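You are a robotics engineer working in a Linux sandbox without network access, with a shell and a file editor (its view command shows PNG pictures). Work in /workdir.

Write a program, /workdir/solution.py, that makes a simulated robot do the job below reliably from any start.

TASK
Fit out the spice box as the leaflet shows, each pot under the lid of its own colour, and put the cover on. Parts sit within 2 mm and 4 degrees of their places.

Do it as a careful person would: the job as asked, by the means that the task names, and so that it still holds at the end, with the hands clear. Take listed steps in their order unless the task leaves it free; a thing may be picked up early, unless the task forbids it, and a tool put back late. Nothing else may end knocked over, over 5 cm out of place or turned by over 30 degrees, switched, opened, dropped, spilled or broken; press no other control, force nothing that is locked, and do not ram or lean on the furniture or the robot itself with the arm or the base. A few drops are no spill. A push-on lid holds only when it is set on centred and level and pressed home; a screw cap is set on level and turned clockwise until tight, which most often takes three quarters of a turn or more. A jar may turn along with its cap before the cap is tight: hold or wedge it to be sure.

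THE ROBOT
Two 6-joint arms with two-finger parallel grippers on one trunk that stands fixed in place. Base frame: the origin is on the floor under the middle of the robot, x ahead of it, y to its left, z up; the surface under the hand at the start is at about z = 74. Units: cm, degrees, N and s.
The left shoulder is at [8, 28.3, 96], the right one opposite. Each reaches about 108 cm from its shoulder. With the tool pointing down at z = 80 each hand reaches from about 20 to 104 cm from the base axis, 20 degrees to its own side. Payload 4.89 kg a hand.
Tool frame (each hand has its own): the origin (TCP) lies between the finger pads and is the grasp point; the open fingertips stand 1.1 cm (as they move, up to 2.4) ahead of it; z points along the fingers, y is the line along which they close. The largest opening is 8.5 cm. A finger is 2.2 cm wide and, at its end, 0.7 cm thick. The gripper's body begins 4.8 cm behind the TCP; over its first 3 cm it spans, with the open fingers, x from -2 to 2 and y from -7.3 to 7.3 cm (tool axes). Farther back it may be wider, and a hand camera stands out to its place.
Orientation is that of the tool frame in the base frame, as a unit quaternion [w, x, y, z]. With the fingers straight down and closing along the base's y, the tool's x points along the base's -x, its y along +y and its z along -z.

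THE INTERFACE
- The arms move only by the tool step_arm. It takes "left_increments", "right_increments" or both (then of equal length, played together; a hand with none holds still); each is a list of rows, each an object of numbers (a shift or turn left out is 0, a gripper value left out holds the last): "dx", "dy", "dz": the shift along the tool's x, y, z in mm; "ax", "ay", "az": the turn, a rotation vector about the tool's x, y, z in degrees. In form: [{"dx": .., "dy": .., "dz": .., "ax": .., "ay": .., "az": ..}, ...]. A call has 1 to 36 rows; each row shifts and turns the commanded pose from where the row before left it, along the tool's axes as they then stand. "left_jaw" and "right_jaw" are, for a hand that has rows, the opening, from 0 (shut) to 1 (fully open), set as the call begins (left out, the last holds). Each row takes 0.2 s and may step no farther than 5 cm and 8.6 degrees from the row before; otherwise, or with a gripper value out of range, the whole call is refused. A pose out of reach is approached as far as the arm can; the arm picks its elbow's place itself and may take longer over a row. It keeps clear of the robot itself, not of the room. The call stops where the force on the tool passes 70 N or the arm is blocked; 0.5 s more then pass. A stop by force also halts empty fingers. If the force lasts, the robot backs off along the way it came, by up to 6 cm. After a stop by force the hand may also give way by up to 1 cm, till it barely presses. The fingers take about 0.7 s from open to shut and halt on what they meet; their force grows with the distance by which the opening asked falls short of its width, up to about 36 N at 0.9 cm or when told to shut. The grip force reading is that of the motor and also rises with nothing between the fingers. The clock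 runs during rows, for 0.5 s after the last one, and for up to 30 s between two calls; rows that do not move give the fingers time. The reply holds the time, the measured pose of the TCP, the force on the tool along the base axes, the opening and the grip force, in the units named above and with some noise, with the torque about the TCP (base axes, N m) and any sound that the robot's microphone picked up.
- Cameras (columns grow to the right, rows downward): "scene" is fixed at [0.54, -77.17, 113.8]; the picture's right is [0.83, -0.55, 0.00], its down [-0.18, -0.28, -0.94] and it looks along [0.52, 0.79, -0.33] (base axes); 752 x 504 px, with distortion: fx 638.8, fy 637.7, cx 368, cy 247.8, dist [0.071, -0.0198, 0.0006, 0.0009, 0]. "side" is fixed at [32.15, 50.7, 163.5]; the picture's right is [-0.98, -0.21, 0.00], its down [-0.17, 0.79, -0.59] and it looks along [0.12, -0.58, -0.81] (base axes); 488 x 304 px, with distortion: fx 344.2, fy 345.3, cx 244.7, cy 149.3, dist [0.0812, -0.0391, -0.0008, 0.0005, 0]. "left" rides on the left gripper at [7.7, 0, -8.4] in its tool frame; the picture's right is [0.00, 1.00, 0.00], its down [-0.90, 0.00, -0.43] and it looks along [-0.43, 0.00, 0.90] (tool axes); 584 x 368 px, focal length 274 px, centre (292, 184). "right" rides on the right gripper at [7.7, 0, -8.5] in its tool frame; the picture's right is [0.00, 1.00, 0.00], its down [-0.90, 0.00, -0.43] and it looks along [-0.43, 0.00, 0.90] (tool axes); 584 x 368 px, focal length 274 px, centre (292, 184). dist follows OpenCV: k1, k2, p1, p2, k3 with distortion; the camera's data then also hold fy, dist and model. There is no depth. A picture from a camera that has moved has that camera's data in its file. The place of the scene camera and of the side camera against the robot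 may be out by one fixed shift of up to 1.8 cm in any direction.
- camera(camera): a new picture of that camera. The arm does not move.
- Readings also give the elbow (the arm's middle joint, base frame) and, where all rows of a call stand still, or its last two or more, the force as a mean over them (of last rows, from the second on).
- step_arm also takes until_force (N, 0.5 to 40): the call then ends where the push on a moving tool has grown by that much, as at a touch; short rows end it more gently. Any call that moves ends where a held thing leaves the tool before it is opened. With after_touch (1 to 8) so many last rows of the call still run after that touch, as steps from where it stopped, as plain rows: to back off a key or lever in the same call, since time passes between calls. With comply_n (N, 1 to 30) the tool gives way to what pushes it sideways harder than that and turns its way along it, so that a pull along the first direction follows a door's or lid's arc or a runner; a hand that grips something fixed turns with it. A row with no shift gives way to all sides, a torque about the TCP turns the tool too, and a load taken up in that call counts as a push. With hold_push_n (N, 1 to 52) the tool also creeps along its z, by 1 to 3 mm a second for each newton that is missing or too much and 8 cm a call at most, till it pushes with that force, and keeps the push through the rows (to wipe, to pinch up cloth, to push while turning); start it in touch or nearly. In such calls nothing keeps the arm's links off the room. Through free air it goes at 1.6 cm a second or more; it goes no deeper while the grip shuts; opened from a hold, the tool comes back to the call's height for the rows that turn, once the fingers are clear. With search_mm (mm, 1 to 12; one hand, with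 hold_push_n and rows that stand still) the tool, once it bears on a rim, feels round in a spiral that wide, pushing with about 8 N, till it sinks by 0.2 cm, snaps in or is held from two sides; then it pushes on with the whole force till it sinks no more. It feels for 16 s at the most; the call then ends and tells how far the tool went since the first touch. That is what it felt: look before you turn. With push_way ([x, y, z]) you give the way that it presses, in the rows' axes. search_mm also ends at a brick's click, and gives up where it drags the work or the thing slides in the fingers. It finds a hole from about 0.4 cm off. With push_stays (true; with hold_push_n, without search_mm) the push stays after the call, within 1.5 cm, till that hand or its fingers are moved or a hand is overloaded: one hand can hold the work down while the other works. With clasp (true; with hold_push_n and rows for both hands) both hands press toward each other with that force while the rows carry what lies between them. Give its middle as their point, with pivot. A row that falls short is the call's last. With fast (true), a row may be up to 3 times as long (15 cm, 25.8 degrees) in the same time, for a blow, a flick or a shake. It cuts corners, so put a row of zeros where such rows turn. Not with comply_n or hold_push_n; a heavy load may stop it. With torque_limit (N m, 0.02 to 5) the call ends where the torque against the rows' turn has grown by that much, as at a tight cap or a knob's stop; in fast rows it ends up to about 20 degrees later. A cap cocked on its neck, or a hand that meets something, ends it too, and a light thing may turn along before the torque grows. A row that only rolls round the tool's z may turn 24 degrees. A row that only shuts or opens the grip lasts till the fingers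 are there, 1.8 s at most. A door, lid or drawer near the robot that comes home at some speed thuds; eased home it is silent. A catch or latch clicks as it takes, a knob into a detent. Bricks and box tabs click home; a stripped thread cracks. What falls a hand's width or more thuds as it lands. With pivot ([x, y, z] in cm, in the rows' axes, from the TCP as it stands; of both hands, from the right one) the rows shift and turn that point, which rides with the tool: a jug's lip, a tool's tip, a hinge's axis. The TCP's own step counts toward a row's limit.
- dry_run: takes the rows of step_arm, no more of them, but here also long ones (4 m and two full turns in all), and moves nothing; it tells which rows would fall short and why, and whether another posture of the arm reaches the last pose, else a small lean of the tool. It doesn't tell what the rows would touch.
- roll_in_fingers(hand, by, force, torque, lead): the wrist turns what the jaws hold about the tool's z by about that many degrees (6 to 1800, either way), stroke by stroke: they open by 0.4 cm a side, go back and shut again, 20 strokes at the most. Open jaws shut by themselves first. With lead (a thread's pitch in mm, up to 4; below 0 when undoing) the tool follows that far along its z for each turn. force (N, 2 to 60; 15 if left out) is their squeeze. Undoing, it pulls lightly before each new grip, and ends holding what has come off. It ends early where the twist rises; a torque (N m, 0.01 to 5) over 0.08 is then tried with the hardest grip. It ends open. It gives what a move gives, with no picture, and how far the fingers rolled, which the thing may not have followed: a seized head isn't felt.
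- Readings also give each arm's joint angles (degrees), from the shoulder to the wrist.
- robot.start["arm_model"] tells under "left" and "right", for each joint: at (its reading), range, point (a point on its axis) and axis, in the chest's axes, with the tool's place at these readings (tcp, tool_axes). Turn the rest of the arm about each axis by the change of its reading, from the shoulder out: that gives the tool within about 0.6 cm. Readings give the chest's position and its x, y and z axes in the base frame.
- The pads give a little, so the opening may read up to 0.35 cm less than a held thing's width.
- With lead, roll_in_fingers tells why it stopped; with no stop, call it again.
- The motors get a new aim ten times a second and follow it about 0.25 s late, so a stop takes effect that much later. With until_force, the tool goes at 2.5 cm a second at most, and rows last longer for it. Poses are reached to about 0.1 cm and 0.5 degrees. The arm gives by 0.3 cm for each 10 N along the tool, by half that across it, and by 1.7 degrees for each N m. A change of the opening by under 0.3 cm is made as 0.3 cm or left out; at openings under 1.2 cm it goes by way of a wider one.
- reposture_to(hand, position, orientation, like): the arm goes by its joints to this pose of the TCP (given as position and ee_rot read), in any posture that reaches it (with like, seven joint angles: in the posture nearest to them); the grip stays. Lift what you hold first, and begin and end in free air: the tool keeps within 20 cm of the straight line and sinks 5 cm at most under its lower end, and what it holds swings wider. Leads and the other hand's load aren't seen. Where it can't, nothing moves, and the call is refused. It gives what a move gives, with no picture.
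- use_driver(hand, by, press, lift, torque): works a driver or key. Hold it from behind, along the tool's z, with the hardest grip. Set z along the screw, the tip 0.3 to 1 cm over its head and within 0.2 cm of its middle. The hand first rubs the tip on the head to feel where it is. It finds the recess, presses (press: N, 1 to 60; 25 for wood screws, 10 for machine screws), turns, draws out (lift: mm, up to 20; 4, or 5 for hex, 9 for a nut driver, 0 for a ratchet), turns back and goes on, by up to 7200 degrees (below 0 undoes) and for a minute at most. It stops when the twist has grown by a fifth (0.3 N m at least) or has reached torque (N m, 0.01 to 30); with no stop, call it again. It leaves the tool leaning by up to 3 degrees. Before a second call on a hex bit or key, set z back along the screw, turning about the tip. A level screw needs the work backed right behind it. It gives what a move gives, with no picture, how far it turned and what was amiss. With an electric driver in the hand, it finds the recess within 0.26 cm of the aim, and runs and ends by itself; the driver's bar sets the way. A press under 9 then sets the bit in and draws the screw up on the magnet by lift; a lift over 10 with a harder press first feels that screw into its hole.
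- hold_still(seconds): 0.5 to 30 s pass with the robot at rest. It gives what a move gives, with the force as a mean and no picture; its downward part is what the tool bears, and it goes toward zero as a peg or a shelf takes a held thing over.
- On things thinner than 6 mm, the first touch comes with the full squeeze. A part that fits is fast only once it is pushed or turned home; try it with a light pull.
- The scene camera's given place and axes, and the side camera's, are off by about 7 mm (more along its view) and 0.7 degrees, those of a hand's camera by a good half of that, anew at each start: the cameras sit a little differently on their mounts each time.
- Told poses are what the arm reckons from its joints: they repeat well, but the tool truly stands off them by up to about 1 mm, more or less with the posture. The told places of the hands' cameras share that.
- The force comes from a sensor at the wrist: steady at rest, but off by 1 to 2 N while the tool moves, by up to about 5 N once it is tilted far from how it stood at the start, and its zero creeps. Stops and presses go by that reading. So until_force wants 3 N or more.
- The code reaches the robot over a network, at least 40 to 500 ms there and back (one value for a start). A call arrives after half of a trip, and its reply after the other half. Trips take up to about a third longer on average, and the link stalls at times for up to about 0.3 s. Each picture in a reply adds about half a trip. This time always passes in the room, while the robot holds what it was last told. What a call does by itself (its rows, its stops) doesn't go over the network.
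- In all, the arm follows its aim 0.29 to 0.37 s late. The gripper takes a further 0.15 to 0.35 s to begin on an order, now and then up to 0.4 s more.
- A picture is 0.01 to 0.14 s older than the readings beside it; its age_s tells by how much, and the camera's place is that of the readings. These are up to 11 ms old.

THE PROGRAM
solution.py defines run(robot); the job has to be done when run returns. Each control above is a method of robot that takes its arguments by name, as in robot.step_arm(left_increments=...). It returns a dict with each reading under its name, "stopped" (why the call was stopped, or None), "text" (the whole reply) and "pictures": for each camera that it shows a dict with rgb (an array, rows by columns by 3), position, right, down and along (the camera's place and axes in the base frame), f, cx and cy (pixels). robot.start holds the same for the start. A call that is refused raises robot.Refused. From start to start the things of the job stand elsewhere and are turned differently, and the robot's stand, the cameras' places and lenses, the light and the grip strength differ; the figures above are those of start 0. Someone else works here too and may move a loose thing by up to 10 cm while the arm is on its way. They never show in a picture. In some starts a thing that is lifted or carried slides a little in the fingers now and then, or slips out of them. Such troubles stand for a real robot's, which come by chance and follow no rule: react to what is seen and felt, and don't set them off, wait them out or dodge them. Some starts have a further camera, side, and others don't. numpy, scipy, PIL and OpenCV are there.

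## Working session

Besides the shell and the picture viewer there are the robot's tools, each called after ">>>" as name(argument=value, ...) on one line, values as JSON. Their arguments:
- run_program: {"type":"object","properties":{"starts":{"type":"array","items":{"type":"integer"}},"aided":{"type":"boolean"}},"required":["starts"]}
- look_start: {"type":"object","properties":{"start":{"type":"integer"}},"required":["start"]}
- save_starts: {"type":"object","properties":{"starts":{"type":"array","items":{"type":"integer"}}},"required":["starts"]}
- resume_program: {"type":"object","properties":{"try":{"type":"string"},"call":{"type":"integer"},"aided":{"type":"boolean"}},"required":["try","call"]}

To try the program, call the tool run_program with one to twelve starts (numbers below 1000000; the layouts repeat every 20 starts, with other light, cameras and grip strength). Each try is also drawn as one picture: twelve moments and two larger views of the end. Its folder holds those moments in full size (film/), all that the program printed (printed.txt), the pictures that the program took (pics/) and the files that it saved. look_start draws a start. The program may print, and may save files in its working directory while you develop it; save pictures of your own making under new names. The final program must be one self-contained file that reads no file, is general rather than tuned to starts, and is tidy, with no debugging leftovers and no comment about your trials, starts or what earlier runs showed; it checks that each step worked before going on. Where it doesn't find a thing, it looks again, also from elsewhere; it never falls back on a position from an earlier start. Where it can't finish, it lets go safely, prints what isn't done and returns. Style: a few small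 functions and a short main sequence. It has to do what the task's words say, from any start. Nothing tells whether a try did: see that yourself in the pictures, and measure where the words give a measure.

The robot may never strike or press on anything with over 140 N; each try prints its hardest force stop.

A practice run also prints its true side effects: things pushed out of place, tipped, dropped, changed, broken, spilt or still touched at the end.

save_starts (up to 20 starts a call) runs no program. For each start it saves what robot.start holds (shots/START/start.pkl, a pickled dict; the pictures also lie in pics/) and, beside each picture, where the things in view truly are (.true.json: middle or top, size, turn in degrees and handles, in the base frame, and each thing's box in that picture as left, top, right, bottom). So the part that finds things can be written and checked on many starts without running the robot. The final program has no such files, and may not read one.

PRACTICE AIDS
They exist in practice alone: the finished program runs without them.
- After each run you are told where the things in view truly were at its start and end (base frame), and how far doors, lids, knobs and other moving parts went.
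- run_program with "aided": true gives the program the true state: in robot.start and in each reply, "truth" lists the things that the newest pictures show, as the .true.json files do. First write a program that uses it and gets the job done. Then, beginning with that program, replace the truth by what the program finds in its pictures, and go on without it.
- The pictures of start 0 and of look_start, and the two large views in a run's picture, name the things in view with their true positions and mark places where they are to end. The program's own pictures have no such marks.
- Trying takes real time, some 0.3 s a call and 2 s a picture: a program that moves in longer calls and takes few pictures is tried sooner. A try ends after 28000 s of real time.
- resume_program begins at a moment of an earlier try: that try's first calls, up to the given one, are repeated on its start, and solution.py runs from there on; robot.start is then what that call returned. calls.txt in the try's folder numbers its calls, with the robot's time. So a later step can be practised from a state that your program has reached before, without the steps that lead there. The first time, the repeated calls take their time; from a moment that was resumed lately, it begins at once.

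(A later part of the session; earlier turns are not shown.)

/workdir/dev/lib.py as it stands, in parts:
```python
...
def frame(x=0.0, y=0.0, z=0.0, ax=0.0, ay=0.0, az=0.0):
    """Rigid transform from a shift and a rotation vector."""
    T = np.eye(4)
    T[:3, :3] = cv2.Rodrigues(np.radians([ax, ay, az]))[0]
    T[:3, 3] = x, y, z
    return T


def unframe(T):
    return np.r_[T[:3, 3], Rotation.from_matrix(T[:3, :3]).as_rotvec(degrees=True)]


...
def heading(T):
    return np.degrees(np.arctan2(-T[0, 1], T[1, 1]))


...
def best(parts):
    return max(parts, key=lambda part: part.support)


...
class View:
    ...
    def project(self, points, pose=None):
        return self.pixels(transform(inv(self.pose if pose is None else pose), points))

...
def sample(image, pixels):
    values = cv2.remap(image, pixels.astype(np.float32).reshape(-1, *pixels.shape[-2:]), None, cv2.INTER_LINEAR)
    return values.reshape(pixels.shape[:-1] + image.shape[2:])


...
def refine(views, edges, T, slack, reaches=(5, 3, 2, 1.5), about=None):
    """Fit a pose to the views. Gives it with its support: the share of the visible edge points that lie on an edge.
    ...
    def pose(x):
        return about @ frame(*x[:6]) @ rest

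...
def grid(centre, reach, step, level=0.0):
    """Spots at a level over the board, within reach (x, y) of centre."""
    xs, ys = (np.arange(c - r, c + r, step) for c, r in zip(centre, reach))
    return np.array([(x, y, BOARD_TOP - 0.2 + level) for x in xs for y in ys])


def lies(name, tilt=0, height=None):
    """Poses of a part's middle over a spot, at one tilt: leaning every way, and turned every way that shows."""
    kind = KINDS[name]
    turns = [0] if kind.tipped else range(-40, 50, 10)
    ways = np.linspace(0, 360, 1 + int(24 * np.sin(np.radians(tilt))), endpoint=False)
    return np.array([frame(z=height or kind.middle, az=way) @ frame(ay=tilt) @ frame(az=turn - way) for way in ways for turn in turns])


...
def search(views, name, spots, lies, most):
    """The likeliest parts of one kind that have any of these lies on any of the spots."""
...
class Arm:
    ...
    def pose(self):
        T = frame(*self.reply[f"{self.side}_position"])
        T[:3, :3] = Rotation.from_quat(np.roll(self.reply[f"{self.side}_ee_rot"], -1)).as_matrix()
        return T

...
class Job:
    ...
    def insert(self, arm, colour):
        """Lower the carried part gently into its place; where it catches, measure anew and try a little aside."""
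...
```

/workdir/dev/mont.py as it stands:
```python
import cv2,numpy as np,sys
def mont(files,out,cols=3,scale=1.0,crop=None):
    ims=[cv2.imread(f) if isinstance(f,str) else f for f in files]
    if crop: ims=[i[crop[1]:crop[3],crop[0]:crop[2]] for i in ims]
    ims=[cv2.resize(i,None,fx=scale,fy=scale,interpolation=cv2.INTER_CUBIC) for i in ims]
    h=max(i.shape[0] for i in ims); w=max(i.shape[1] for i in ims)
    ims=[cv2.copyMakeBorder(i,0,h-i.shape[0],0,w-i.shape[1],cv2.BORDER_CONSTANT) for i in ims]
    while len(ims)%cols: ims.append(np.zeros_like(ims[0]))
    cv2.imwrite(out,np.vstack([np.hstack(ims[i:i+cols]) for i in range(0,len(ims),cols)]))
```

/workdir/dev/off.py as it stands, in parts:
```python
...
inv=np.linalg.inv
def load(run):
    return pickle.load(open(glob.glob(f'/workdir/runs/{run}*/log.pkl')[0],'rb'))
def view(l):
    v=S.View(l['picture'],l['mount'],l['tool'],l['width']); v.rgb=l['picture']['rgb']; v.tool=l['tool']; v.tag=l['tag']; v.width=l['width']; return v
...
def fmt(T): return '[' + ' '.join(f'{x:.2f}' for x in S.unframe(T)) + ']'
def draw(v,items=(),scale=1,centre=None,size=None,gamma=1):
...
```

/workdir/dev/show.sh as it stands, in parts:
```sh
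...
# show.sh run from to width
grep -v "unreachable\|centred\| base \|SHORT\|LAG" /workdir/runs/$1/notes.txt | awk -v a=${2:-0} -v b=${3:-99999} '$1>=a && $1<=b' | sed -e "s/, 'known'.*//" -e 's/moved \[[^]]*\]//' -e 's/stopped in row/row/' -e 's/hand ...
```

View /workdir/pics/m104.png

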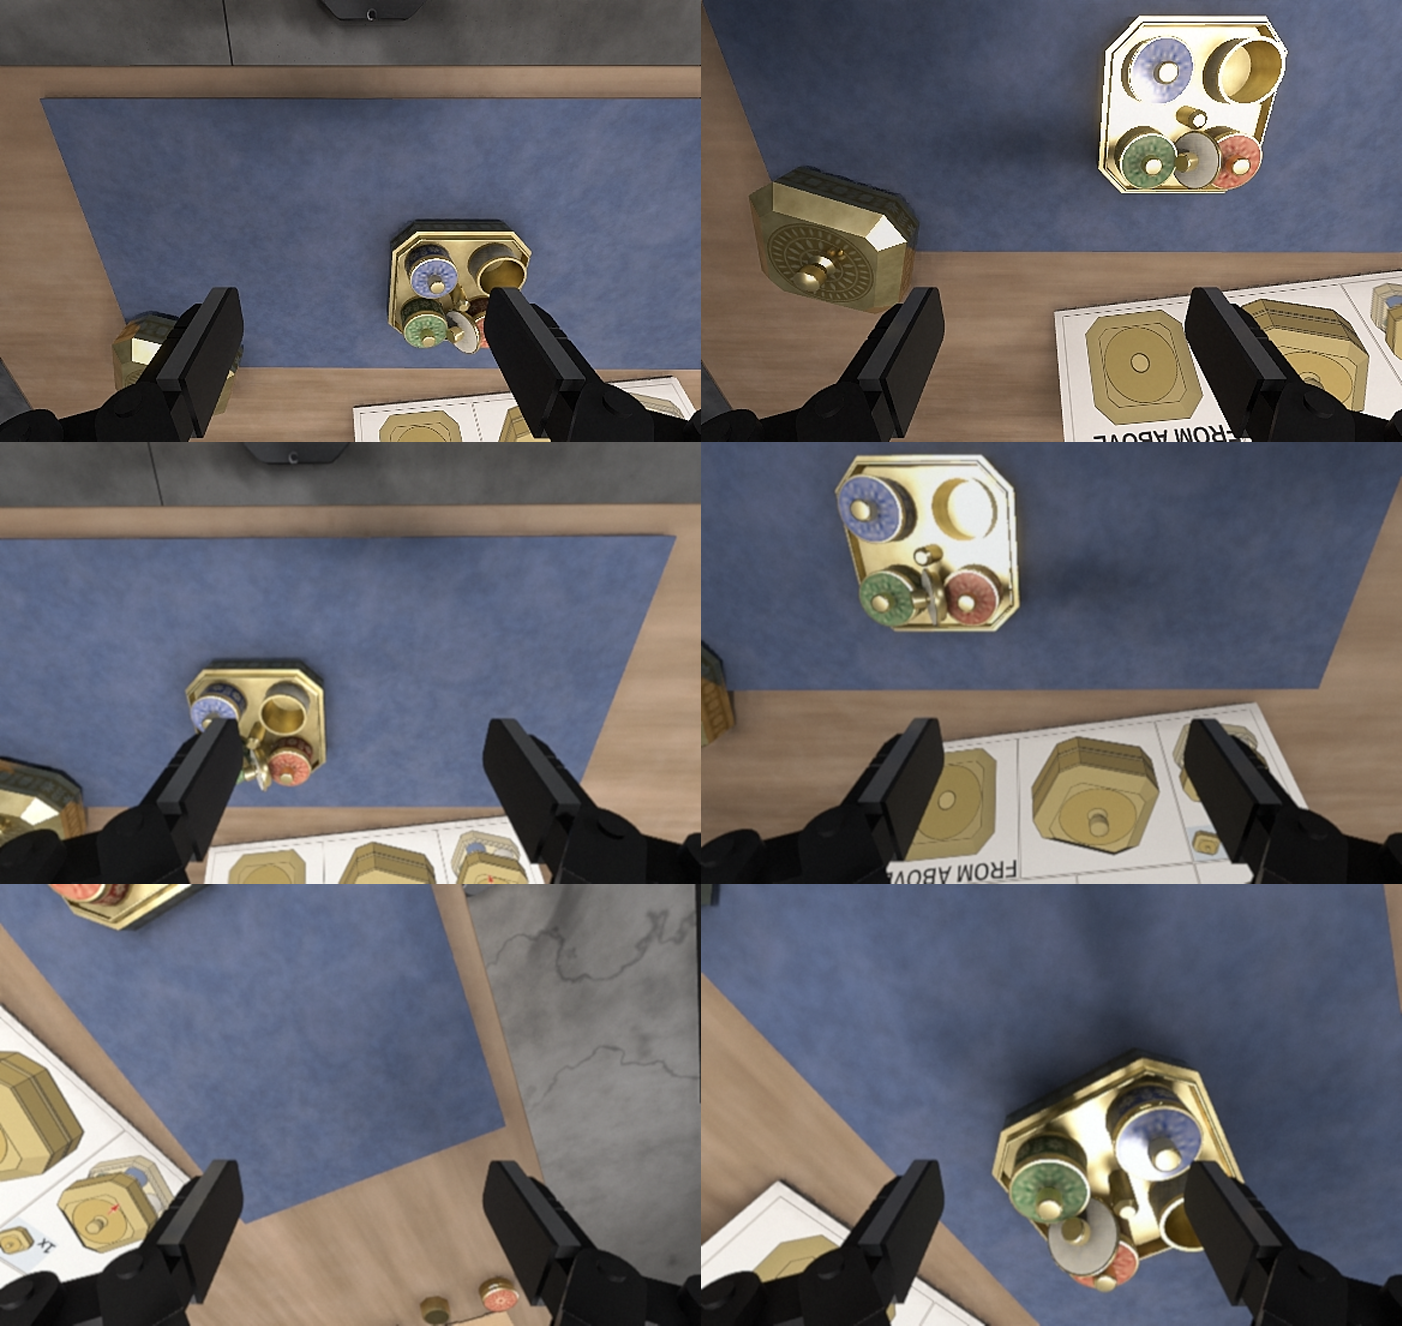

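```bash
cd /workdir; cat > dev/at.py <<'E'
import sys,glob,cv2,json; sys.path.insert(0,'dev')
from mont import mont
run=sys.argv[1]
calls=[l.split() for l in open(f'runs/{run}/calls.txt') if 'camera' in l]
fs=sorted((f for f in glob.glob(f'runs/{run}/pics/*.png') if '/000_' not in f),key=lambda f:int(f.split('/')[-1].split('_')[0]))
ims=[]
for t in map(float,sys.argv[2:]):
    i=min(range(len(calls)),key=lambda i:abs(float(calls[i][1])-t))
    im=cv2.imread(fs[i]); cv2.putText(im,calls[i][1],(5,20),0,0.7,(0,255,255),2); ims.append(im)
mont(ims,'pics/at.png',3,0.9)
E
python3 dev/at.py 033_start104 1159 1165 1180 1287 1290 1305 1483 1490 1503 1517 1521 1525
```

```text
(no output)
```

View /workdir/pics/at.png

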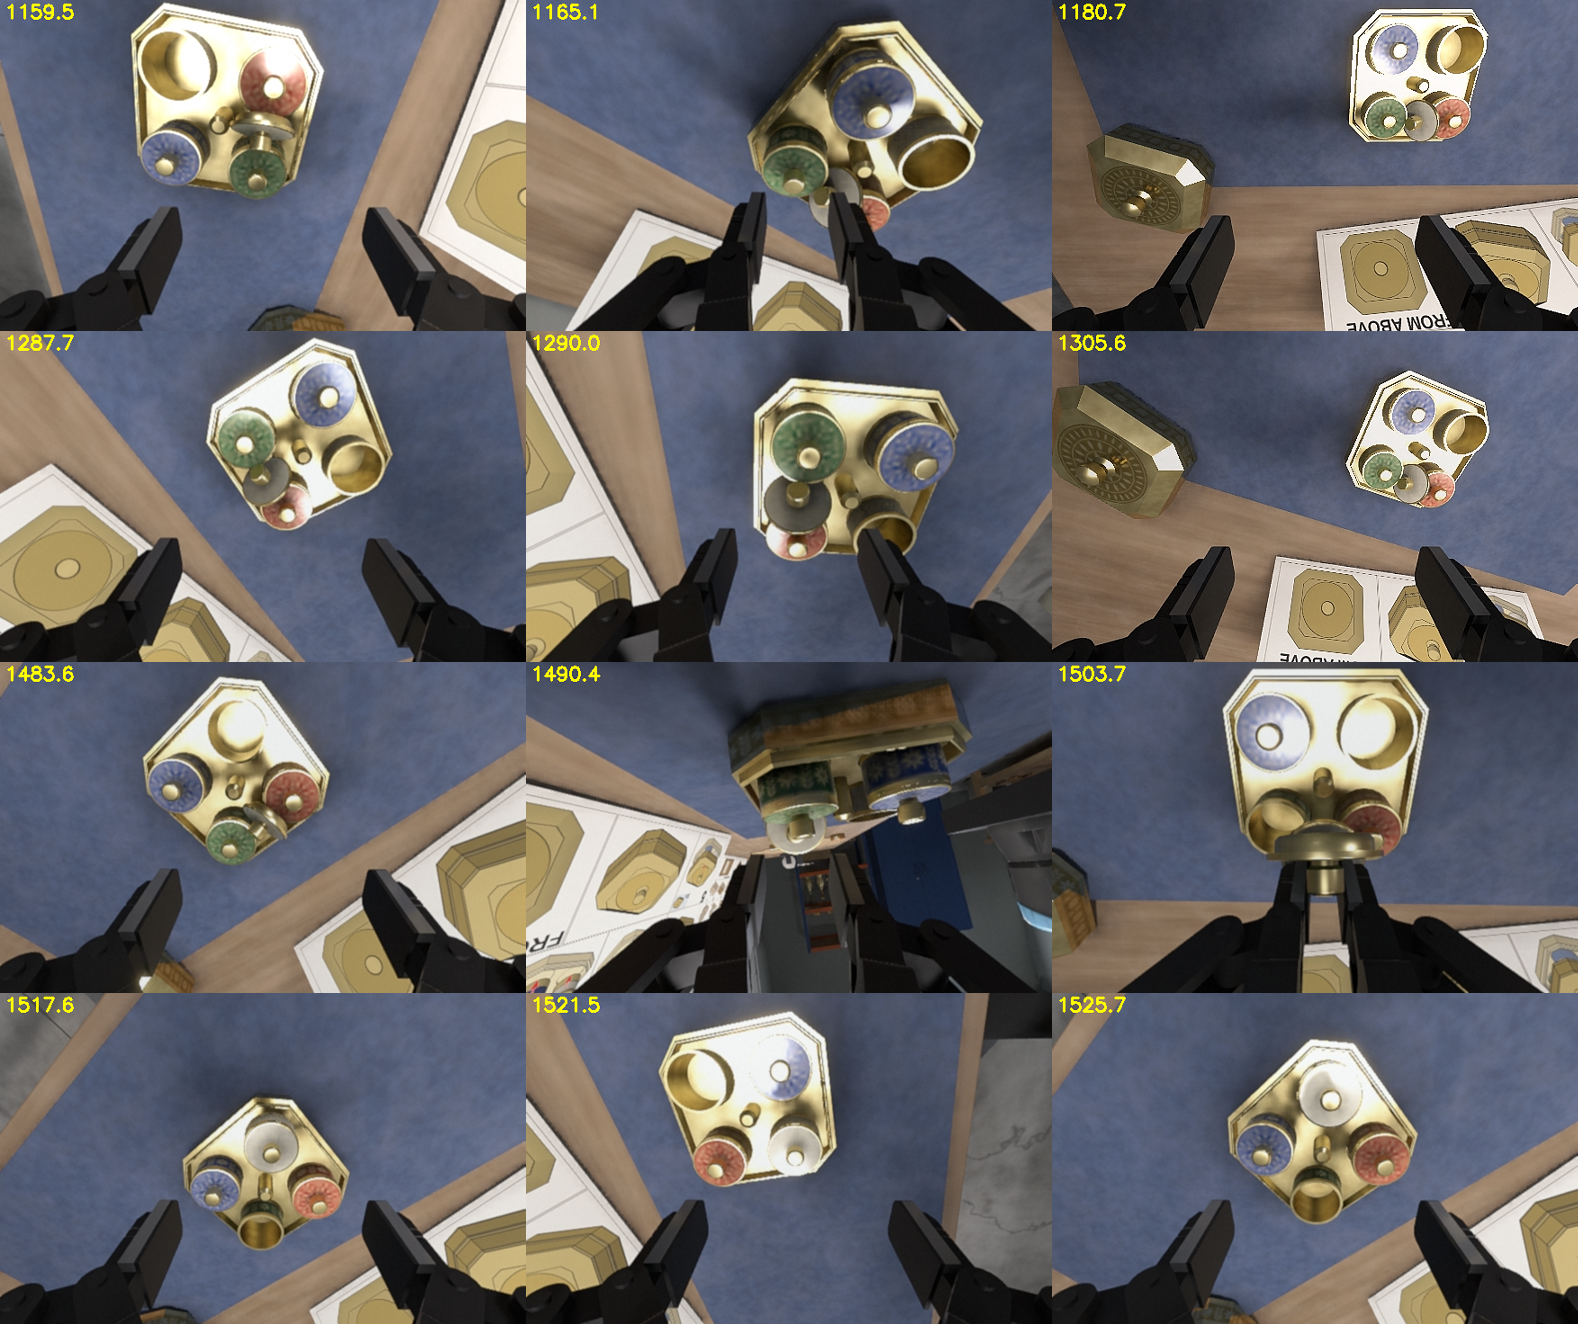

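```bash
cd /workdir; cat dev/drops.txt; echo ------; cat dev/e4.py; echo -----; cat dev/prologue.txt | head -60; ls dev/hunts | head; ls runs | cut -c1-3 | uniq -c | tr '\n' ' '
```

```text
# practice only: let go of parts over the box or over other parts, then recover; the truth is logged
ROBOT, TRUTH, DROPPED = [], {}, set()
_look2 = Arm.look
def _lk2(self, viewpoint=None):
    if viewpoint is not None: self.move(*self.over(viewpoint), opening=8.5)
    reply = self.robot.camera(camera=self.side)
    for t in reply.get('truth', ()): TRUTH[t['name']] = t
    v = View(reply['pictures'][self.side], self.mount, self.pose, self.width)
    LOG[-1].update(side=self.side, hold=self.hold, base=self.base, part=self.part and self.part.name, truth=reply.get('truth'))
    return v
Arm.look = _lk2
_insert = Job.insert
CHANCE = dict(plate=0.7, pot=0.35, lid=0.35, cover=1)
def _ins(self, arm, colour):
    key = arm.part.name, colour
    rng = np.random.default_rng([int(abs(arm.robot.start['left_position'][0]) * 100), int(self.board[0] * 1000), STEPS.index(key)])
    if key not in DROPPED and rng.random() < CHANCE[key[0]]:
        DROPPED.add(key)
        T = raised(self.place_of(arm, colour), CARRY_HEIGHT)
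        way = (T - arm.pose @ arm.hold)[:2, 3]; way /= norm(way)
        target = T[:2, 3] + rng.uniform(-1.5, 1.5, 2) - way * rng.uniform(0, 7 if colour else 11)
        T[:2, 3] = target - way * 4
        arm.carry(T, stride=3)
        arm.move(frame(*way * 10) @ arm.aim, stride=2, opening=arm.width + 1.5)
        note('DROP', key, target)
        arm.grip = 9
        raise Mishap('practice drop')
    return _insert(self, arm, colour)
Job.insert = _ins
_hunt = Job.hunt
def _hn(self, lost):
    name = lost.name
    known = [(p.name, unframe(p.pose).round(2).tolist()) for p in self.known]
    out = _hunt(self, lost)
    ts = [{k: t.get(k) for k in ('name', 'centre', 'tilt')} for n, t in TRUTH.items() if n.endswith(name) and not any(p.name == name and norm((p.pose @ frame(z=t['size'][2] / 2))[:3, 3] - t['centre']) < 1 for p in self.known)]
    note('HUNT', name, dict(trail=lost.pose[:3, 3].round(1).tolist(), truth=ts, known=known))
    shown_ = []
    for p in sorted(out, key=lambda p: -p.support):
        if len(shown_) < 3 and not any(norm((p.middle - q.middle)[:3, 3]) < 0.5 for q in shown_) and not any(p.coincides(q) for q in self.known):
            shown_.append(p); note(' cand', p.middle[:3, 3].round(1), round(np.degrees(np.arccos(p.pose[2, 2]))), p.support, p.tint)
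    return out
Job.hunt = _hn
------
from off import *
import sys,re
# offline: the first survey of each run through list_parts, with the close look replaced by the truth
class A:
    def __init__(s,sign): s.sign=sign
for f in sorted(glob.glob('../runs/'+sys.argv[1])):
    L=pickle.load(open(f+'/log.pkl','rb')); th=truth(int(f.split('start')[1]))
    V=[view(l) for l in L if l['tag'].startswith('_lk/survey')][:12]
    J=S.Job.__new__(S.Job); J.right,J.left=A(-1),A(1); J.views={J.right:V[:6],J.left:V[6:]}
    b=th['spice box base']['centre']; J.base=S.Part('base',S.frame(b[0],b[1],74.9)); J.board=np.array(b[:2])-(2,0); J.fitted={}; J.last=None
    def real(p): return [n for n,t in th.items() if n.endswith(p.name) and np.linalg.norm(np.subtract(t['centre'][:2],p.middle[:2,3]))<1.2]
    asked=[]
    J.inspect=lambda p: asked.append((p.name,round(p.support,2),bool(real(p)))) or bool(real(p))
    J.list_parts()
    wrong=[(n,c,real(J.choose(n,c))) for n,c in S.STEPS if not J.missing(n) and c and not any(c in r for r in real(J.choose(n,c)))]
    print(f[8:],len(J.loose),'false',[p.name for p in J.loose if not real(p)],'asked',asked,'unknown',[p.name for p in J.loose if p.tint is None and p.kind.tipped],'wrong',wrong,flush=True)
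-----

def upset(robot, wanted):
    """Practice only: lay some parts on their side or back."""
    arms = {s: Arm(robot, s) for s in ('left', 'right')}
    things = {}
    for cam in ('scene', 'left', 'right'):
        for t in robot.camera(camera=cam)['truth']: things[t['name']] = t
    for t in robot.start['truth']: things.setdefault(t['name'], t)
    board = np.array(next(t for n, t in things.items() if 'felt' in n)['centre'][:2])
    ps = [t for n, t in things.items() if 'pot' in n or 'plate' in n or 'cover' in n or 'base' in n]
    def room(t):
        return min(norm(np.subtract(t['centre'], o['centre'])[:2]) - o['size'][0] / 2 for o in ps if o is not t)
    for kind, turn in wanted:
        c = [t for t in ps if t['name'].endswith(kind) and t.get('tilt', 0) < 3 and 'done' not in t and t['centre'][0] < board[0] + 12]
        if not c: continue
        t = max(c, key=room); t['done'] = 1
        x, y, z = t['centre']; k = KINDS[kind]
        side = 'left' if y > board[1] else 'right'; arm = arms[side]
        arms['left' if side == 'right' else 'right'].park()
        P = frame(x, y, z - t['size'][2] / 2, az=90 * arm.sign)
        g = 25 if kind == 'pot' else 32
        tool = P @ frame(z=k.tip + 1.1 * np.sin(np.radians(g))) @ frame(ay=-g) @ frame(z=tip_reach(k.grip)) @ DOWN
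        arm.move(*arm.over(tool @ frame(z=-5)), opening=k.grip + 2)
        arm.move(tool, stride=1); arm.move(opening=0, still=6)
        hold = inv(arm.pose) @ P
        note('UPSET', t['name'], turn, arm.width, fmt(tool))
        Q = frame(x, y, BOARD_TOP + (4.5 if turn < 110 else 9.5)) @ frame(az=90 * arm.sign) @ frame(ay=turn) @ frame(z=-t['size'][2] / 2)
        arm.move(frame(z=4 if turn < 110 else 9) @ arm.aim, Q @ inv(hold), stride=2)
        if turn < 110: arm.move(frame(z=-2.0) @ arm.aim, stride=.5, until_force=5)
        arm.move(opening=6.5, still=6)
        arm.move(frame(z=12) @ arm.aim, frame(x, y, 98) @ DOWN, opening=8.5)
    robot.start = robot.hold_still(seconds=1)
016_start31_108.pkl
016_start31_43.pkl
016_start35_279.pkl
016_start35_45.pkl
016_start35_77.pkl
016_start40_175.pkl
016_start40_66.pkl
016_start41_187.pkl
016_start41_56.pkl
024_start64_123.pkl
      1 002       1 003       1 004       1 005      10 006       1 007       4 008       1 009       3 010       2 011       1 012       2 013      12 014       4 015       4 016       1 017       1 018       1 019      10 020       1 021      10 022      10 023       3 024      10 025       4 026       4 027       3 028      10 029      10 030       1 031       1 032      10 033 
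```

```bash
cd /workdir; grep -h -c "DROP ('lid'" runs/*/notes.txt | paste -sd+ | bc; for f in runs/*/notes.txt; do grep "HUNT lid" $f | sed -e "s/, 'known'.*//" -e "s/.*'truth'://" | uniq | sed "s|^|$(echo $f | cut -c6-17) |" ; done | cut -c1-220; cat dev/off.py
```

```text
015_start31/  [{'name': 'green pot lid', 'centre': [51.5, 6.8, 76.4], 'size': [4.4, 4.4, 2.2], 'yaw': 100.0, 'tilt': 0, 'foot_top_z': [75.3, 77.5]}, {'name': 'white pot lid', 'centre': [52.5, 6.8, 78.5], 'size': [4.4, 4.
015_start31/  [{'name': 'green pot lid', 'centre': [51.5, 6.8, 76.4], 'size': [4.4, 4.4, 2.2], 'yaw': 101.0, 'tilt': 0, 'foot_top_z': [75.3, 77.5]}, {'name': 'white pot lid', 'centre': [52.5, 6.8, 78.5], 'size': [4.4, 4.
015_start35/  [{'name': 'green pot lid', 'centre': [75.6, -5.8, 77.1], 'size': [4.4, 4.4, 2.2], 'yaw': 18.0, 'tilt': 70, 'foot_top_z': [73.9, 80.4]}]
016_start31/  [{'name': 'red pot lid', 'centre': [48.6, 14.3, 79.1], 'tilt': 70}]
016_start41/  [{'name': 'green pot lid', 'centre': [70.1, -7.8, 77.1], 'tilt': 68}]
016_start41/  [{'name': 'green pot lid', 'centre': [70.1, -7.8, 77.1], 'tilt': 67}]
024_start64/  [{'name': 'green pot lid', 'centre': [53.2, -2.8, 77.1], 'tilt': 69}]
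import pickle,json,glob,numpy as np,cv2,time
from mont import mont
import lib as S
np.set_printoptions(precision=2,suppress=True,linewidth=200)
inv=np.linalg.inv
def load(run):
    return pickle.load(open(glob.glob(f'/workdir/runs/{run}*/log.pkl')[0],'rb'))
def view(l):
    v=S.View(l['picture'],l['mount'],l['tool'],l['width']); v.rgb=l['picture']['rgb']; v.tool=l['tool']; v.tag=l['tag']; v.width=l['width']; return v
def truth(s):
    th={}
    for f in glob.glob(f'/workdir/shots/{s%20}/pics/*.true.json'):
        for t in json.load(open(f))['things']: th[t['name']]=t
    return th
def fmt(T): return '[' + ' '.join(f'{x:.2f}' for x in S.unframe(T)) + ']'
def draw(v,items=(),scale=1,centre=None,size=None,gamma=1):
    rgb=v.rgb if gamma==1 else (255*(v.rgb/255.)**gamma).astype(np.uint8)
    o=np.zeros(2)
    if centre is not None:
        c=np.round(centre if len(centre)==2 else v.project(np.array([centre]))[0]).astype(int); o=c-size//2
        rgb=cv2.warpAffine(rgb,np.float32([[1,0,-o[0]],[0,1,-o[1]]]),(size,size))
    im=cv2.resize(rgb[...,::-1],None,fx=scale,fy=scale,interpolation=cv2.INTER_CUBIC)
    for (shape,T),col in zip(items,[(0,0,255),(0,255,0),(255,128,0),(255,0,255)]*9):
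        p,n,seen=S.outline(v,shape,T)
        for q in p[seen]: cv2.circle(im,tuple(((q-o+.5)*scale*8-4).astype(int).tolist()),8+scale,col,-1,cv2.LINE_AA,3)
    return imbash: bc: command not found
```

```bash
cd /workdir; cat runs/*/notes.txt | grep -c "DROP ('lid'"; for r in 015_start35 016_start31 016_start41 024_start64; do echo == $r; grep -n "HUNT lid" runs/$r/notes.txt | cut -c1-60 | head -3; done; cd dev; python3 - <<'E'
from off import *
ims=[]
for r in ('015_start35','016_start31','016_start41','024_start64'):
    import re
    L=load(r); line=next(l for l in open(f'../runs/{r}/notes.txt') if 'HUNT lid' in l)
    p=int(re.search(r' p(\d+)',line).group(1)); c=np.array(eval(re.search(r"'centre': (\[.*?\])",line).group(1)))
    idx=[i for i in range(p+1) if 'survey' in L[i]['tag']][-12:]
    V=[view(L[i]) for i in idx]
    good=[v for v in V if S.sample(v.free,v.project(c[None]))[0]>0 and (abs(v.project(c[None])[0]/v.centre-1)<0.95).all()]
    print(r,p,c,len(good))
    row=[draw(v,(),3,c,100) for v in good[:5]]; ims+=row+[np.zeros((300,300,3),np.uint8)]*(5-len(row))
mont(ims,'../pics/edge.png',5)
E
```

```text
12
== 015_start35
480:2242.0 p362 HUNT lid {'trail': [89.6, 10.8, 76.4], 'trut
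== 016_start31
123: 825.7 p108 HUNT lid {'trail': [55.1, 11.2, 86.6], 'trut
141:1009.8 p134 HUNT lid {'trail': [42.0, 9.8, 81.0], 'truth
== 016_start41
201:1258.8 p187 HUNT lid {'trail': [72.4, -0.1, 86.7], 'trut
252:1561.1 p232 HUNT lid {'trail': [64.9, 4.5, 77.4], 'truth
262:1681.2 p249 HUNT lid {'trail': [74.8, -2.1, 78.0], 'trut
== 024_start64
174: 916.6 p150 HUNT lid {'trail': [58.5, 4.9, 82.8], 'truth
317:1974.8 p356 HUNT lid {'trail': [58.5, 4.9, 82.8], 'truth
326:2043.4 p368 HUNT lid {'trail': [58.5, 4.9, 82.8], 'truth
015_start35 362 [75.6 -5.8 77.1] 7
016_start31 108 [48.6 14.3 79.1] 6
016_start41 187 [70.1 -7.8 77.1] 8
024_start64 150 [53.2 -2.8 77.1] 7
```

View /workdir/pics/edge.png

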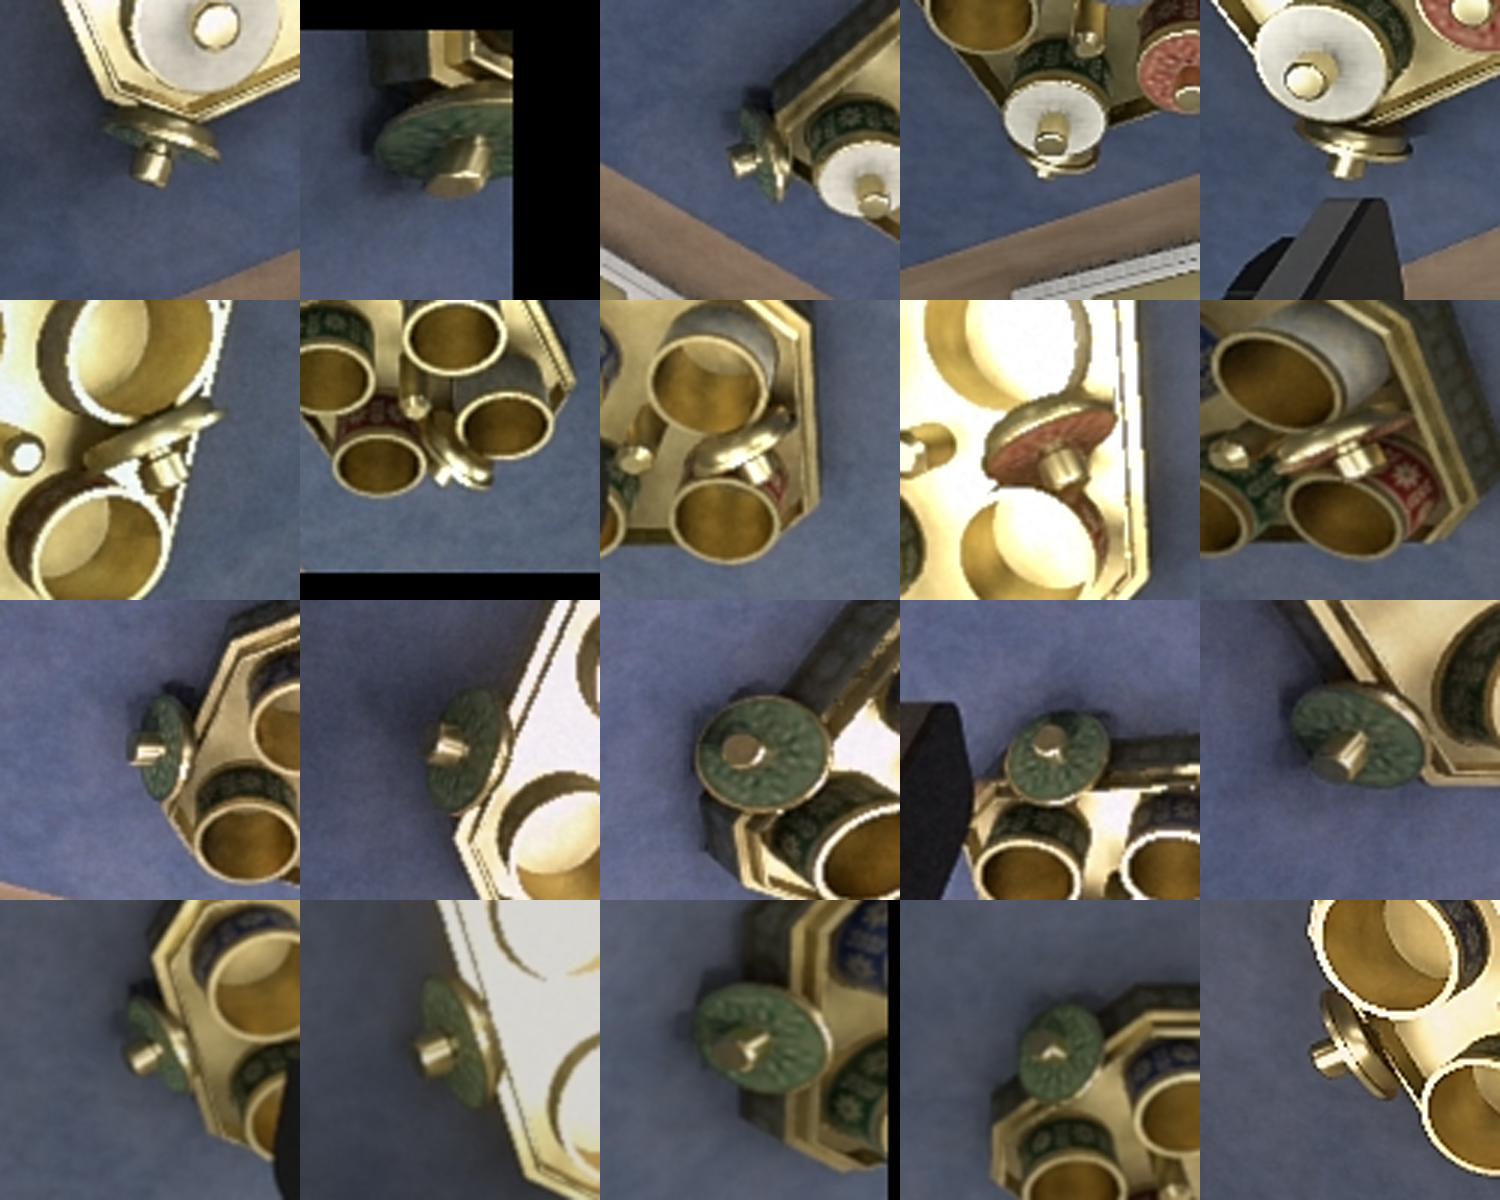

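```bash
cd /workdir/dev; cat > mkcase.py <<'E'
from off import *
import re
from numpy.linalg import norm
# views of a final-build run, from its saved pictures
def run_log(run):
    calls=[l.split() for l in open(f'../runs/{run}/calls.txt') if 'camera' in l]
    fs=sorted((f for f in glob.glob(f'../runs/{run}/pics/*.png') if '/000_' not in f),key=lambda f:int(f.split('/')[-1].split('_')[0]))
    ref=load('029_start84')
    L=[]
    for c,f in list(zip(calls,fs))[:330]:
        j=json.load(open(f[:-3]+'json')); j['rgb']=cv2.imread(f)[...,::-1].copy(); side='left' if 'left' in f else 'right'
        r=next(l for l in ref if l['side']==side); rel=inv(view(r).told)@r['tool']
        l=dict(picture=j,mount=np.eye(4),tool=np.eye(4),width=8.5,t=float(c[1]),side=side,tag='')
        l['tool']=view(l).told@rel; L.append(l)
    return L
def calib(L,xy):
    views=[view(l) for l in L]
    base=S.best(S.search(views[:1],'base',S.grid(xy,(5,5),0.6),S.lies('base'),4)).pose
    views[0].pose=S.frame(z=74.9-base[2,3])@views[0].pose; base=S.frame(*base[:2,3],74.9,az=S.heading(base))
    for k in range(1,6):
        views[k].pose=views[k].told@inv(views[0].told)@views[0].pose
        base,sup=S.refine(views[:k+1],S.EMPTY_BASE,base,(1,1,.3,.3,.3,5)+(.5,)*6,(8,6,4,3,2,1.5))
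    print(fmt(base),sup); return inv(views[0].told)@views[0].pose,base
if __name__=='__main__':
    L=run_log('033_start104')
    cal={'right':calib(L[1:7],(53.5,5)),'left':calib(L[8:14],(53.5,5))}
    for l in L: l['mount']=cal[l['side']][0]
    print({s:[S.unframe(T).round(4).tolist() for T in c] for s,c in cal.items()})
    pickle.dump([l for l in L if 700<l['t']<1495],open('L104.pkl','wb'))
E
python3 mkcase.py; for r in 016_start31 016_start41 024_start64 015_start35; do echo == $r; grep -A12 "HUNT lid" ../runs/$r/notes.txt | head -14 | cut -c1-420; done
```

```text
[53.63 4.90 75.01 -0.09 -0.07 0.09] 0.9340511440107672
[53.60 4.93 74.77 0.02 0.04 0.20] 0.9463087248322147
{'right': [[-0.53, -0.1169, 0.5052, 0.148, 0.1617, -0.0935], [53.6251, 4.8964, 75.0099, -0.0868, -0.0658, 0.0948]], 'left': [[-0.402, 0.2246, 0.4369, 0.2703, -0.2858, -0.1845], [53.6011, 4.9319, 74.7691, 0.0246, 0.0395, 0.1967]]}
== 016_start31
 825.7 p108 HUNT lid {'trail': [55.1, 11.2, 86.6], 'truth': [{'name': 'red pot lid', 'centre': [48.6, 14.3, 79.1], 'tilt': 70}], 'known': [('base', [48.63, 10.15, 74.91, 0.05, -0.17, -0.04]), ('cover', [49.33, -15.42, 74.88, -0.25, -0.13, 15.47]), ('lid', [43.24, -0.56, 74.78, 0.53, -1.11, 0.0]), ('lid', [36.8, 46.66, 74.79, -1.26, -0.81, -0.0]), ('lid', [30.53, -25.93, 74.84, -1.69, -27.51, -0.0]), ('plate', [48.65,
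 825.7 p108  cand [45.4  7.  76.8] 106 0.57 [ 0.07 -0.17]
 825.7 p108  cand [46.   6.4 78.7] 101 0.51 [0. 0.]
 825.7 p108  cand [43.   9.8 80.7] 105 0.50 [ 0.11 -0.48]
 866.8 p110  inspect [45.58 6.54 76.71 -5.56 -114.66 -67.29] 0 moved [-0.06 -0.25 0.07 -0.59 0.87 0.00] lid [ 0.19 -0.71]
 877.3 p112  inspect [45.58 6.64 78.79 -11.67 -98.61 -56.23] 0 moved [0.18 0.08 0.94 -14.06 -0.01 1.39] lid [ 0.19 -0.89]
 887.8 p114  inspect [42.54 9.81 81.00 -5.00 -90.61 -0.10] 0.44 moved [-0.18 -0.02 0.01 3.81 164.51 4.58] lid [ 0.12 -0.45]
 887.8 p114  found cover [49.33 -15.42 74.88 -0.25 -0.13 15.47] 0.93 [0. 0.] 
 887.8 p114  found lid [43.24 -0.56 74.78 0.53 -1.11 0.00] 0.87 [-0.17 -0.35] 
 887.8 p114  found lid [36.80 46.66 74.79 -1.26 -0.81 -0.00] 0.79 [ 0.04 -0.13] 
 887.8 p114  found lid [30.53 -25.93 74.84 -1.69 -27.51 -0.00] 0.63 [-0.09  0.2 ] 
 887.8 p114  found lid [42.54 9.81 81.00 -5.00 -90.61 -0.10] 0.50 [ 0.11 -0.48] TIPPED
 887.8 p114 STEP lid red
--
== 016_start41
1258.8 p187 HUNT lid {'trail': [72.4, -0.1, 86.7], 'truth': [{'name': 'green pot lid', 'centre': [70.1, -7.8, 77.1], 'tilt': 68}], 'known': [('base', [68.44, 0.03, 74.76, 0.06, -0.04, -0.56]), ('cover', [76.9, -30.31, 74.72, -0.08, 0.2, 27.92]), ('lid', [56.92, -37.08, 74.59, 26.97, 0.57, -0.0]), ('lid', [55.1, 33.1, 74.74, -1.85, -0.79, 0.03]), ('plate', [68.47, 0.01, 76.47, 0.17, -0.45, -0.38]), ('pot', [71.43, 3.2
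1258.8 p187  cand [65.3 -3.6 77.4] 124 0.52 [0. 0.]
1258.8 p187  cand [62.8 -0.2 80.2] 109 0.50 [ 0.17 -0.44]
1258.8 p187  cand [64.3  5.5 75.6] 111 0.50 [0. 0.]
1298.2 p189  inspect [65.67 -3.35 78.27 13.27 167.16 -53.51] 0.33 moved [-0.49 -0.52 -0.14 -17.90 11.42 5.80] lid [0. 0.]
1307.0 p191  inspect [62.14 -0.25 80.75 1.43 104.28 0.60] 0.38 moved [-0.28 -0.03 -0.30 -2.26 -4.72 0.00] lid [0. 0.]
1316.1 p193  inspect [65.33 -3.45 78.14 146.96 12.91 -3.65] 0.32 moved [0.01 0.49 0.01 22.51 -4.78 -1.37] lid [0. 0.]
1325.4 p195  inspect [64.56 4.80 76.18 -109.61 -39.14 13.90] 0.37 moved [0.04 -0.24 -0.39 -3.49 -5.85 1.36] lid [0. 0.]
1334.8 p197  inspect [65.10 4.10 77.69 -106.38 -61.48 -8.48] 0.46 moved [-0.01 0.02 0.09 -17.16 1.65 -3.18] lid [0. 0.]
1334.8 p197  found cover [76.90 -30.31 74.72 -0.08 0.20 27.92] 0.81 [0. 0.] 
1334.8 p197  found lid [56.92 -37.08 74.59 26.97 0.57 -0.00] 0.63 [-0.    0.22] 
1334.8 p197  found lid [55.10 33.10 74.74 -1.85 -0.79 0.03] 0.62 [ 0.06 -0.08] 
1334.8 p197  found lid [65.10 4.10 77.69 -106.38 -61.48 -8.48] 0.48 [0. 0.] TIPPED
--
== 024_start64
 916.6 p150 HUNT lid {'trail': [58.5, 4.9, 82.8], 'truth': [{'name': 'green pot lid', 'centre': [53.2, -2.8, 77.1], 'tilt': 69}], 'known': [('base', [53.44, 4.99, 74.75, 0.13, -0.11, 0.23]), ('lid', [53.12, 24.91, 74.79, 0.54, 3.88, 0.0]), ('lid', [41.85, -1.17, 74.83, -0.42, -0.31, 0.0]), ('cover', [65.87, -26.15, 74.79, 0.66, 7.48, -18.07]), ('plate', [53.44, 4.93, 76.51, 0.72, -0.16, 0.15]), ('pot', [56.53, 8.05, 
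 916.6 p150  cand [55.5  6.6 80.7] 3 0.43 [-0.11 -0.34 -0.1  -0.12]
 916.6 p150  cand [50.2  1.5 76.2] 13 0.36 [-0.11 -0.34 -0.1  -0.12]
 916.6 p150  cand [50.4  1.7 75.4] 20 0.33 [-0.11 -0.34 -0.1  -0.12]
 941.0 p152  inspect [55.78 7.19 80.55 -5.54 6.65 5.79] 0.39 moved [0.27 0.64 0.39 -3.05 5.82 5.90] lid [ 0.56 -0.33  0.33 -0.18]
 949.8 p154  inspect [50.07 1.32 75.64 -18.83 4.26 0.04] 0.38 moved [-0.12 0.00 -0.11 -5.69 2.14 -0.00] lid [ 0.09 -0.25  0.02  0.02]
 949.8 p154  found lid [53.12 24.91 74.79 0.54 3.88 0.00] 0.70 [ 0.08 -0.13  0.01 -0.02] 
 949.8 p154  found lid [41.85 -1.17 74.83 -0.42 -0.31 0.00] 0.69 [-0.01  0.11 -0.03  0.09] 
 949.8 p154  found cover [65.87 -26.15 74.79 0.66 7.48 -18.07] 0.67 None 
 949.8 p154 STEP lid green
 949.8 p154 MISHAP a lid is not to be seen
1018.3 p168  inspect [68.87 32.11 75.24 -1.28 64.39 5.87] 0.44 moved [0.28 -0.29 0.12 1.96 15.75 1.70] lid [ 0.1  -0.1   0.02 -0.03]
1027.7 p170  inspect [71.73 18.58 76.10 -2.95 61.99 -16.60] 0.71 moved [0.75 0.21 1.32 12.65 17.17 -35.45] lid None
--
== 015_start35
2242.0 p362 HUNT lid {'trail': [89.6, 10.8, 76.4], 'truth': [{'name': 'green pot lid', 'centre': [75.6, -5.8, 77.1], 'size': [4.4, 4.4, 2.2], 'yaw': 18.0, 'tilt': 70, 'foot_top_z': [73.9, 80.4]}], 'known': [('base', [68.64, 0.06, 74.94, 0.21, 0.0, -0.23]), ('cover', [69.84, -35.78, 74.87, -0.03, 0.16, 5.12]), ('plate', [68.59, 0.06, 76.6, 0.22, -0.12, -0.61]), ('pot', [71.76, 3.17, 75.42, -0.17, -0.1, 44.69]), ('pot'
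2242.0 p362 SHORT right [88.30 13.56 92.03 96.71 151.81 0.00] [85.84 0.61 90.90 63.52 168.42 0.18] ['chest position: [-0.01, -0.0, 96.0]', 'chest axes: [[1.0, 0.0001, 0.0], [-0.0001, 1.0, 0.0], [0.0, 0.0, 1.0]]']
2246.9 p363 SHORT right [86.54 10.80 92.03 0.00 180.00 0.00] [85.74 0.92 90.95 61.15 169.05 0.36] ['chest position: [-0.01, -0.0, 96.0]', 'chest axes: [[1.0, 0.0, 0.0], [0.0, 1.0, 0.0], [0.0, 0.0, 1.0]]']
2247.9 p364 SHORT right [88.30 8.03 92.03 96.71 -151.81 -0.00] [85.71 1.38 90.96 49.73 172.52 0.90] ['chest position: [-0.01, -0.0, 96.0]', 'chest axes: [[1.0, 0.0, 0.0], [0.0, 1.0, 0.0], [0.0, 0.0, 1.0]]']
2249.1 p365 TRUE lid [74.73 -5.06 76.66 43.06 52.46 0.51] 0.41 0.29 green pot lid
2249.1 p365  found cover [69.84 -35.78 74.87 -0.03 0.16 5.12] 0.91 [0. 0.] 
2249.1 p365  found lid [74.73 -5.06 76.66 43.06 52.46 0.51] 0.70 [-0.18 -0.32] TIPPED
2249.1 p365 STEP lid blue
2255.7 p367  inspect [74.80 -4.71 76.49 46.05 52.64 -0.97] 0.48 moved [0.27 0.18 -0.22 3.22 -0.00 0.00] lid [-0.16 -0.28]
2255.7 p367 MISHAP the lid is not where it was
2329.1 p381  inspect [88.11 -1.08 76.73 -20.68 -111.05 5.96] 0.34 moved [1.57 -0.24 2.09 -62.45 -142.68 -7.55] lid [ 0.03 -0.03]
2342.8 p383  inspect [86.74 -1.28 76.56 -4.48 67.65 -19.32] 0.39 moved [0.94 -1.90 0.81 -0.61 21.83 -0.91] lid [ 0.01 -0.03]
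2352.0 p385  inspect [88.77 9.90 76.22 -18.87 -115.63 5.84] 0.48 moved [1.68 -0.08 1.52 -21.57 -155.21 -2.92] lid [ 0.08 -0.12]
```

```bash
cd /workdir/dev; cat > s1.py <<'E'
from off import *
L=pickle.load(open('L104.pkl','rb'))
c=np.array([56.7,5.2,80.3])
def sees(v,c): p=v.project(c[None]); return S.sample(v.free,p)[0]>0 and (abs(p[0]/v.centre-1)<0.9).all()
V=[view(l) for l in L if l['t']<1165]; V=[v for v in V if sees(v,c)]
print(len(V))
found=[p for t in (40,55,70) for p in S.search(V,'lid',np.vstack([S.grid(c[:2],(1.5,1.5),.3,z) for z in (4.5,5,5.5,6)]),S.lies('lid',t),2)]
for p in found: print(fmt(p.middle),np.degrees(np.arccos(p.pose[2,2])).round(),round(p.support,2),p.tint)
T=S.best(found).pose
pickle.dump(T,open('T104.pkl','wb'))
ang=[np.degrees(np.arccos((v.pose[:3,3]-c)@T[:3,2]/np.linalg.norm(v.pose[:3,3]-c))) for v in V]
o=np.argsort(ang); o=o[np.linspace(0,len(o)-1,10).astype(int)]
print(np.round([ang[i] for i in o]))
mont([draw(V[i],(),3,c,100) for i in o[:5]]+[draw(V[i],[(S.LID,T)],3,c,100) for i in o[:5]]+[draw(V[i],(),3,c,100) for i in o[5:]]+[draw(V[i],[(S.LID,T)],3,c,100) for i in o[5:]],'../pics/edge.png',5)
E
python3 s1.py
```

```text
33
[56.59 5.39 79.60 57.38 0.67 -1.25] 57.0 0.47 [ 0.03 -0.16 -0.   -0.03]
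[56.13 4.09 81.24 -11.04 -34.76 1.13] 36.0 0.28 [ 0.03 -0.38 -0.   -0.19]
[56.58 5.36 79.68 59.20 0.35 0.18] 59.0 0.44 [ 0.03 -0.16 -0.   -0.02]
[55.79 3.78 81.12 1.42 -54.84 0.74] 55.0 0.3 [ 0.05 -0.43 -0.01 -0.2 ]
[56.61 5.44 79.69 61.96 -3.92 0.22] 62.0 0.41 [ 0.03 -0.15 -0.   -0.02]
[56.46 5.12 80.27 68.78 2.54 -7.54] 69.0 0.39 [ 0.04 -0.15  0.01 -0.04]
[ 17.  25.  31.  33.  41.  51.  74.  77.  85. 107.]
```

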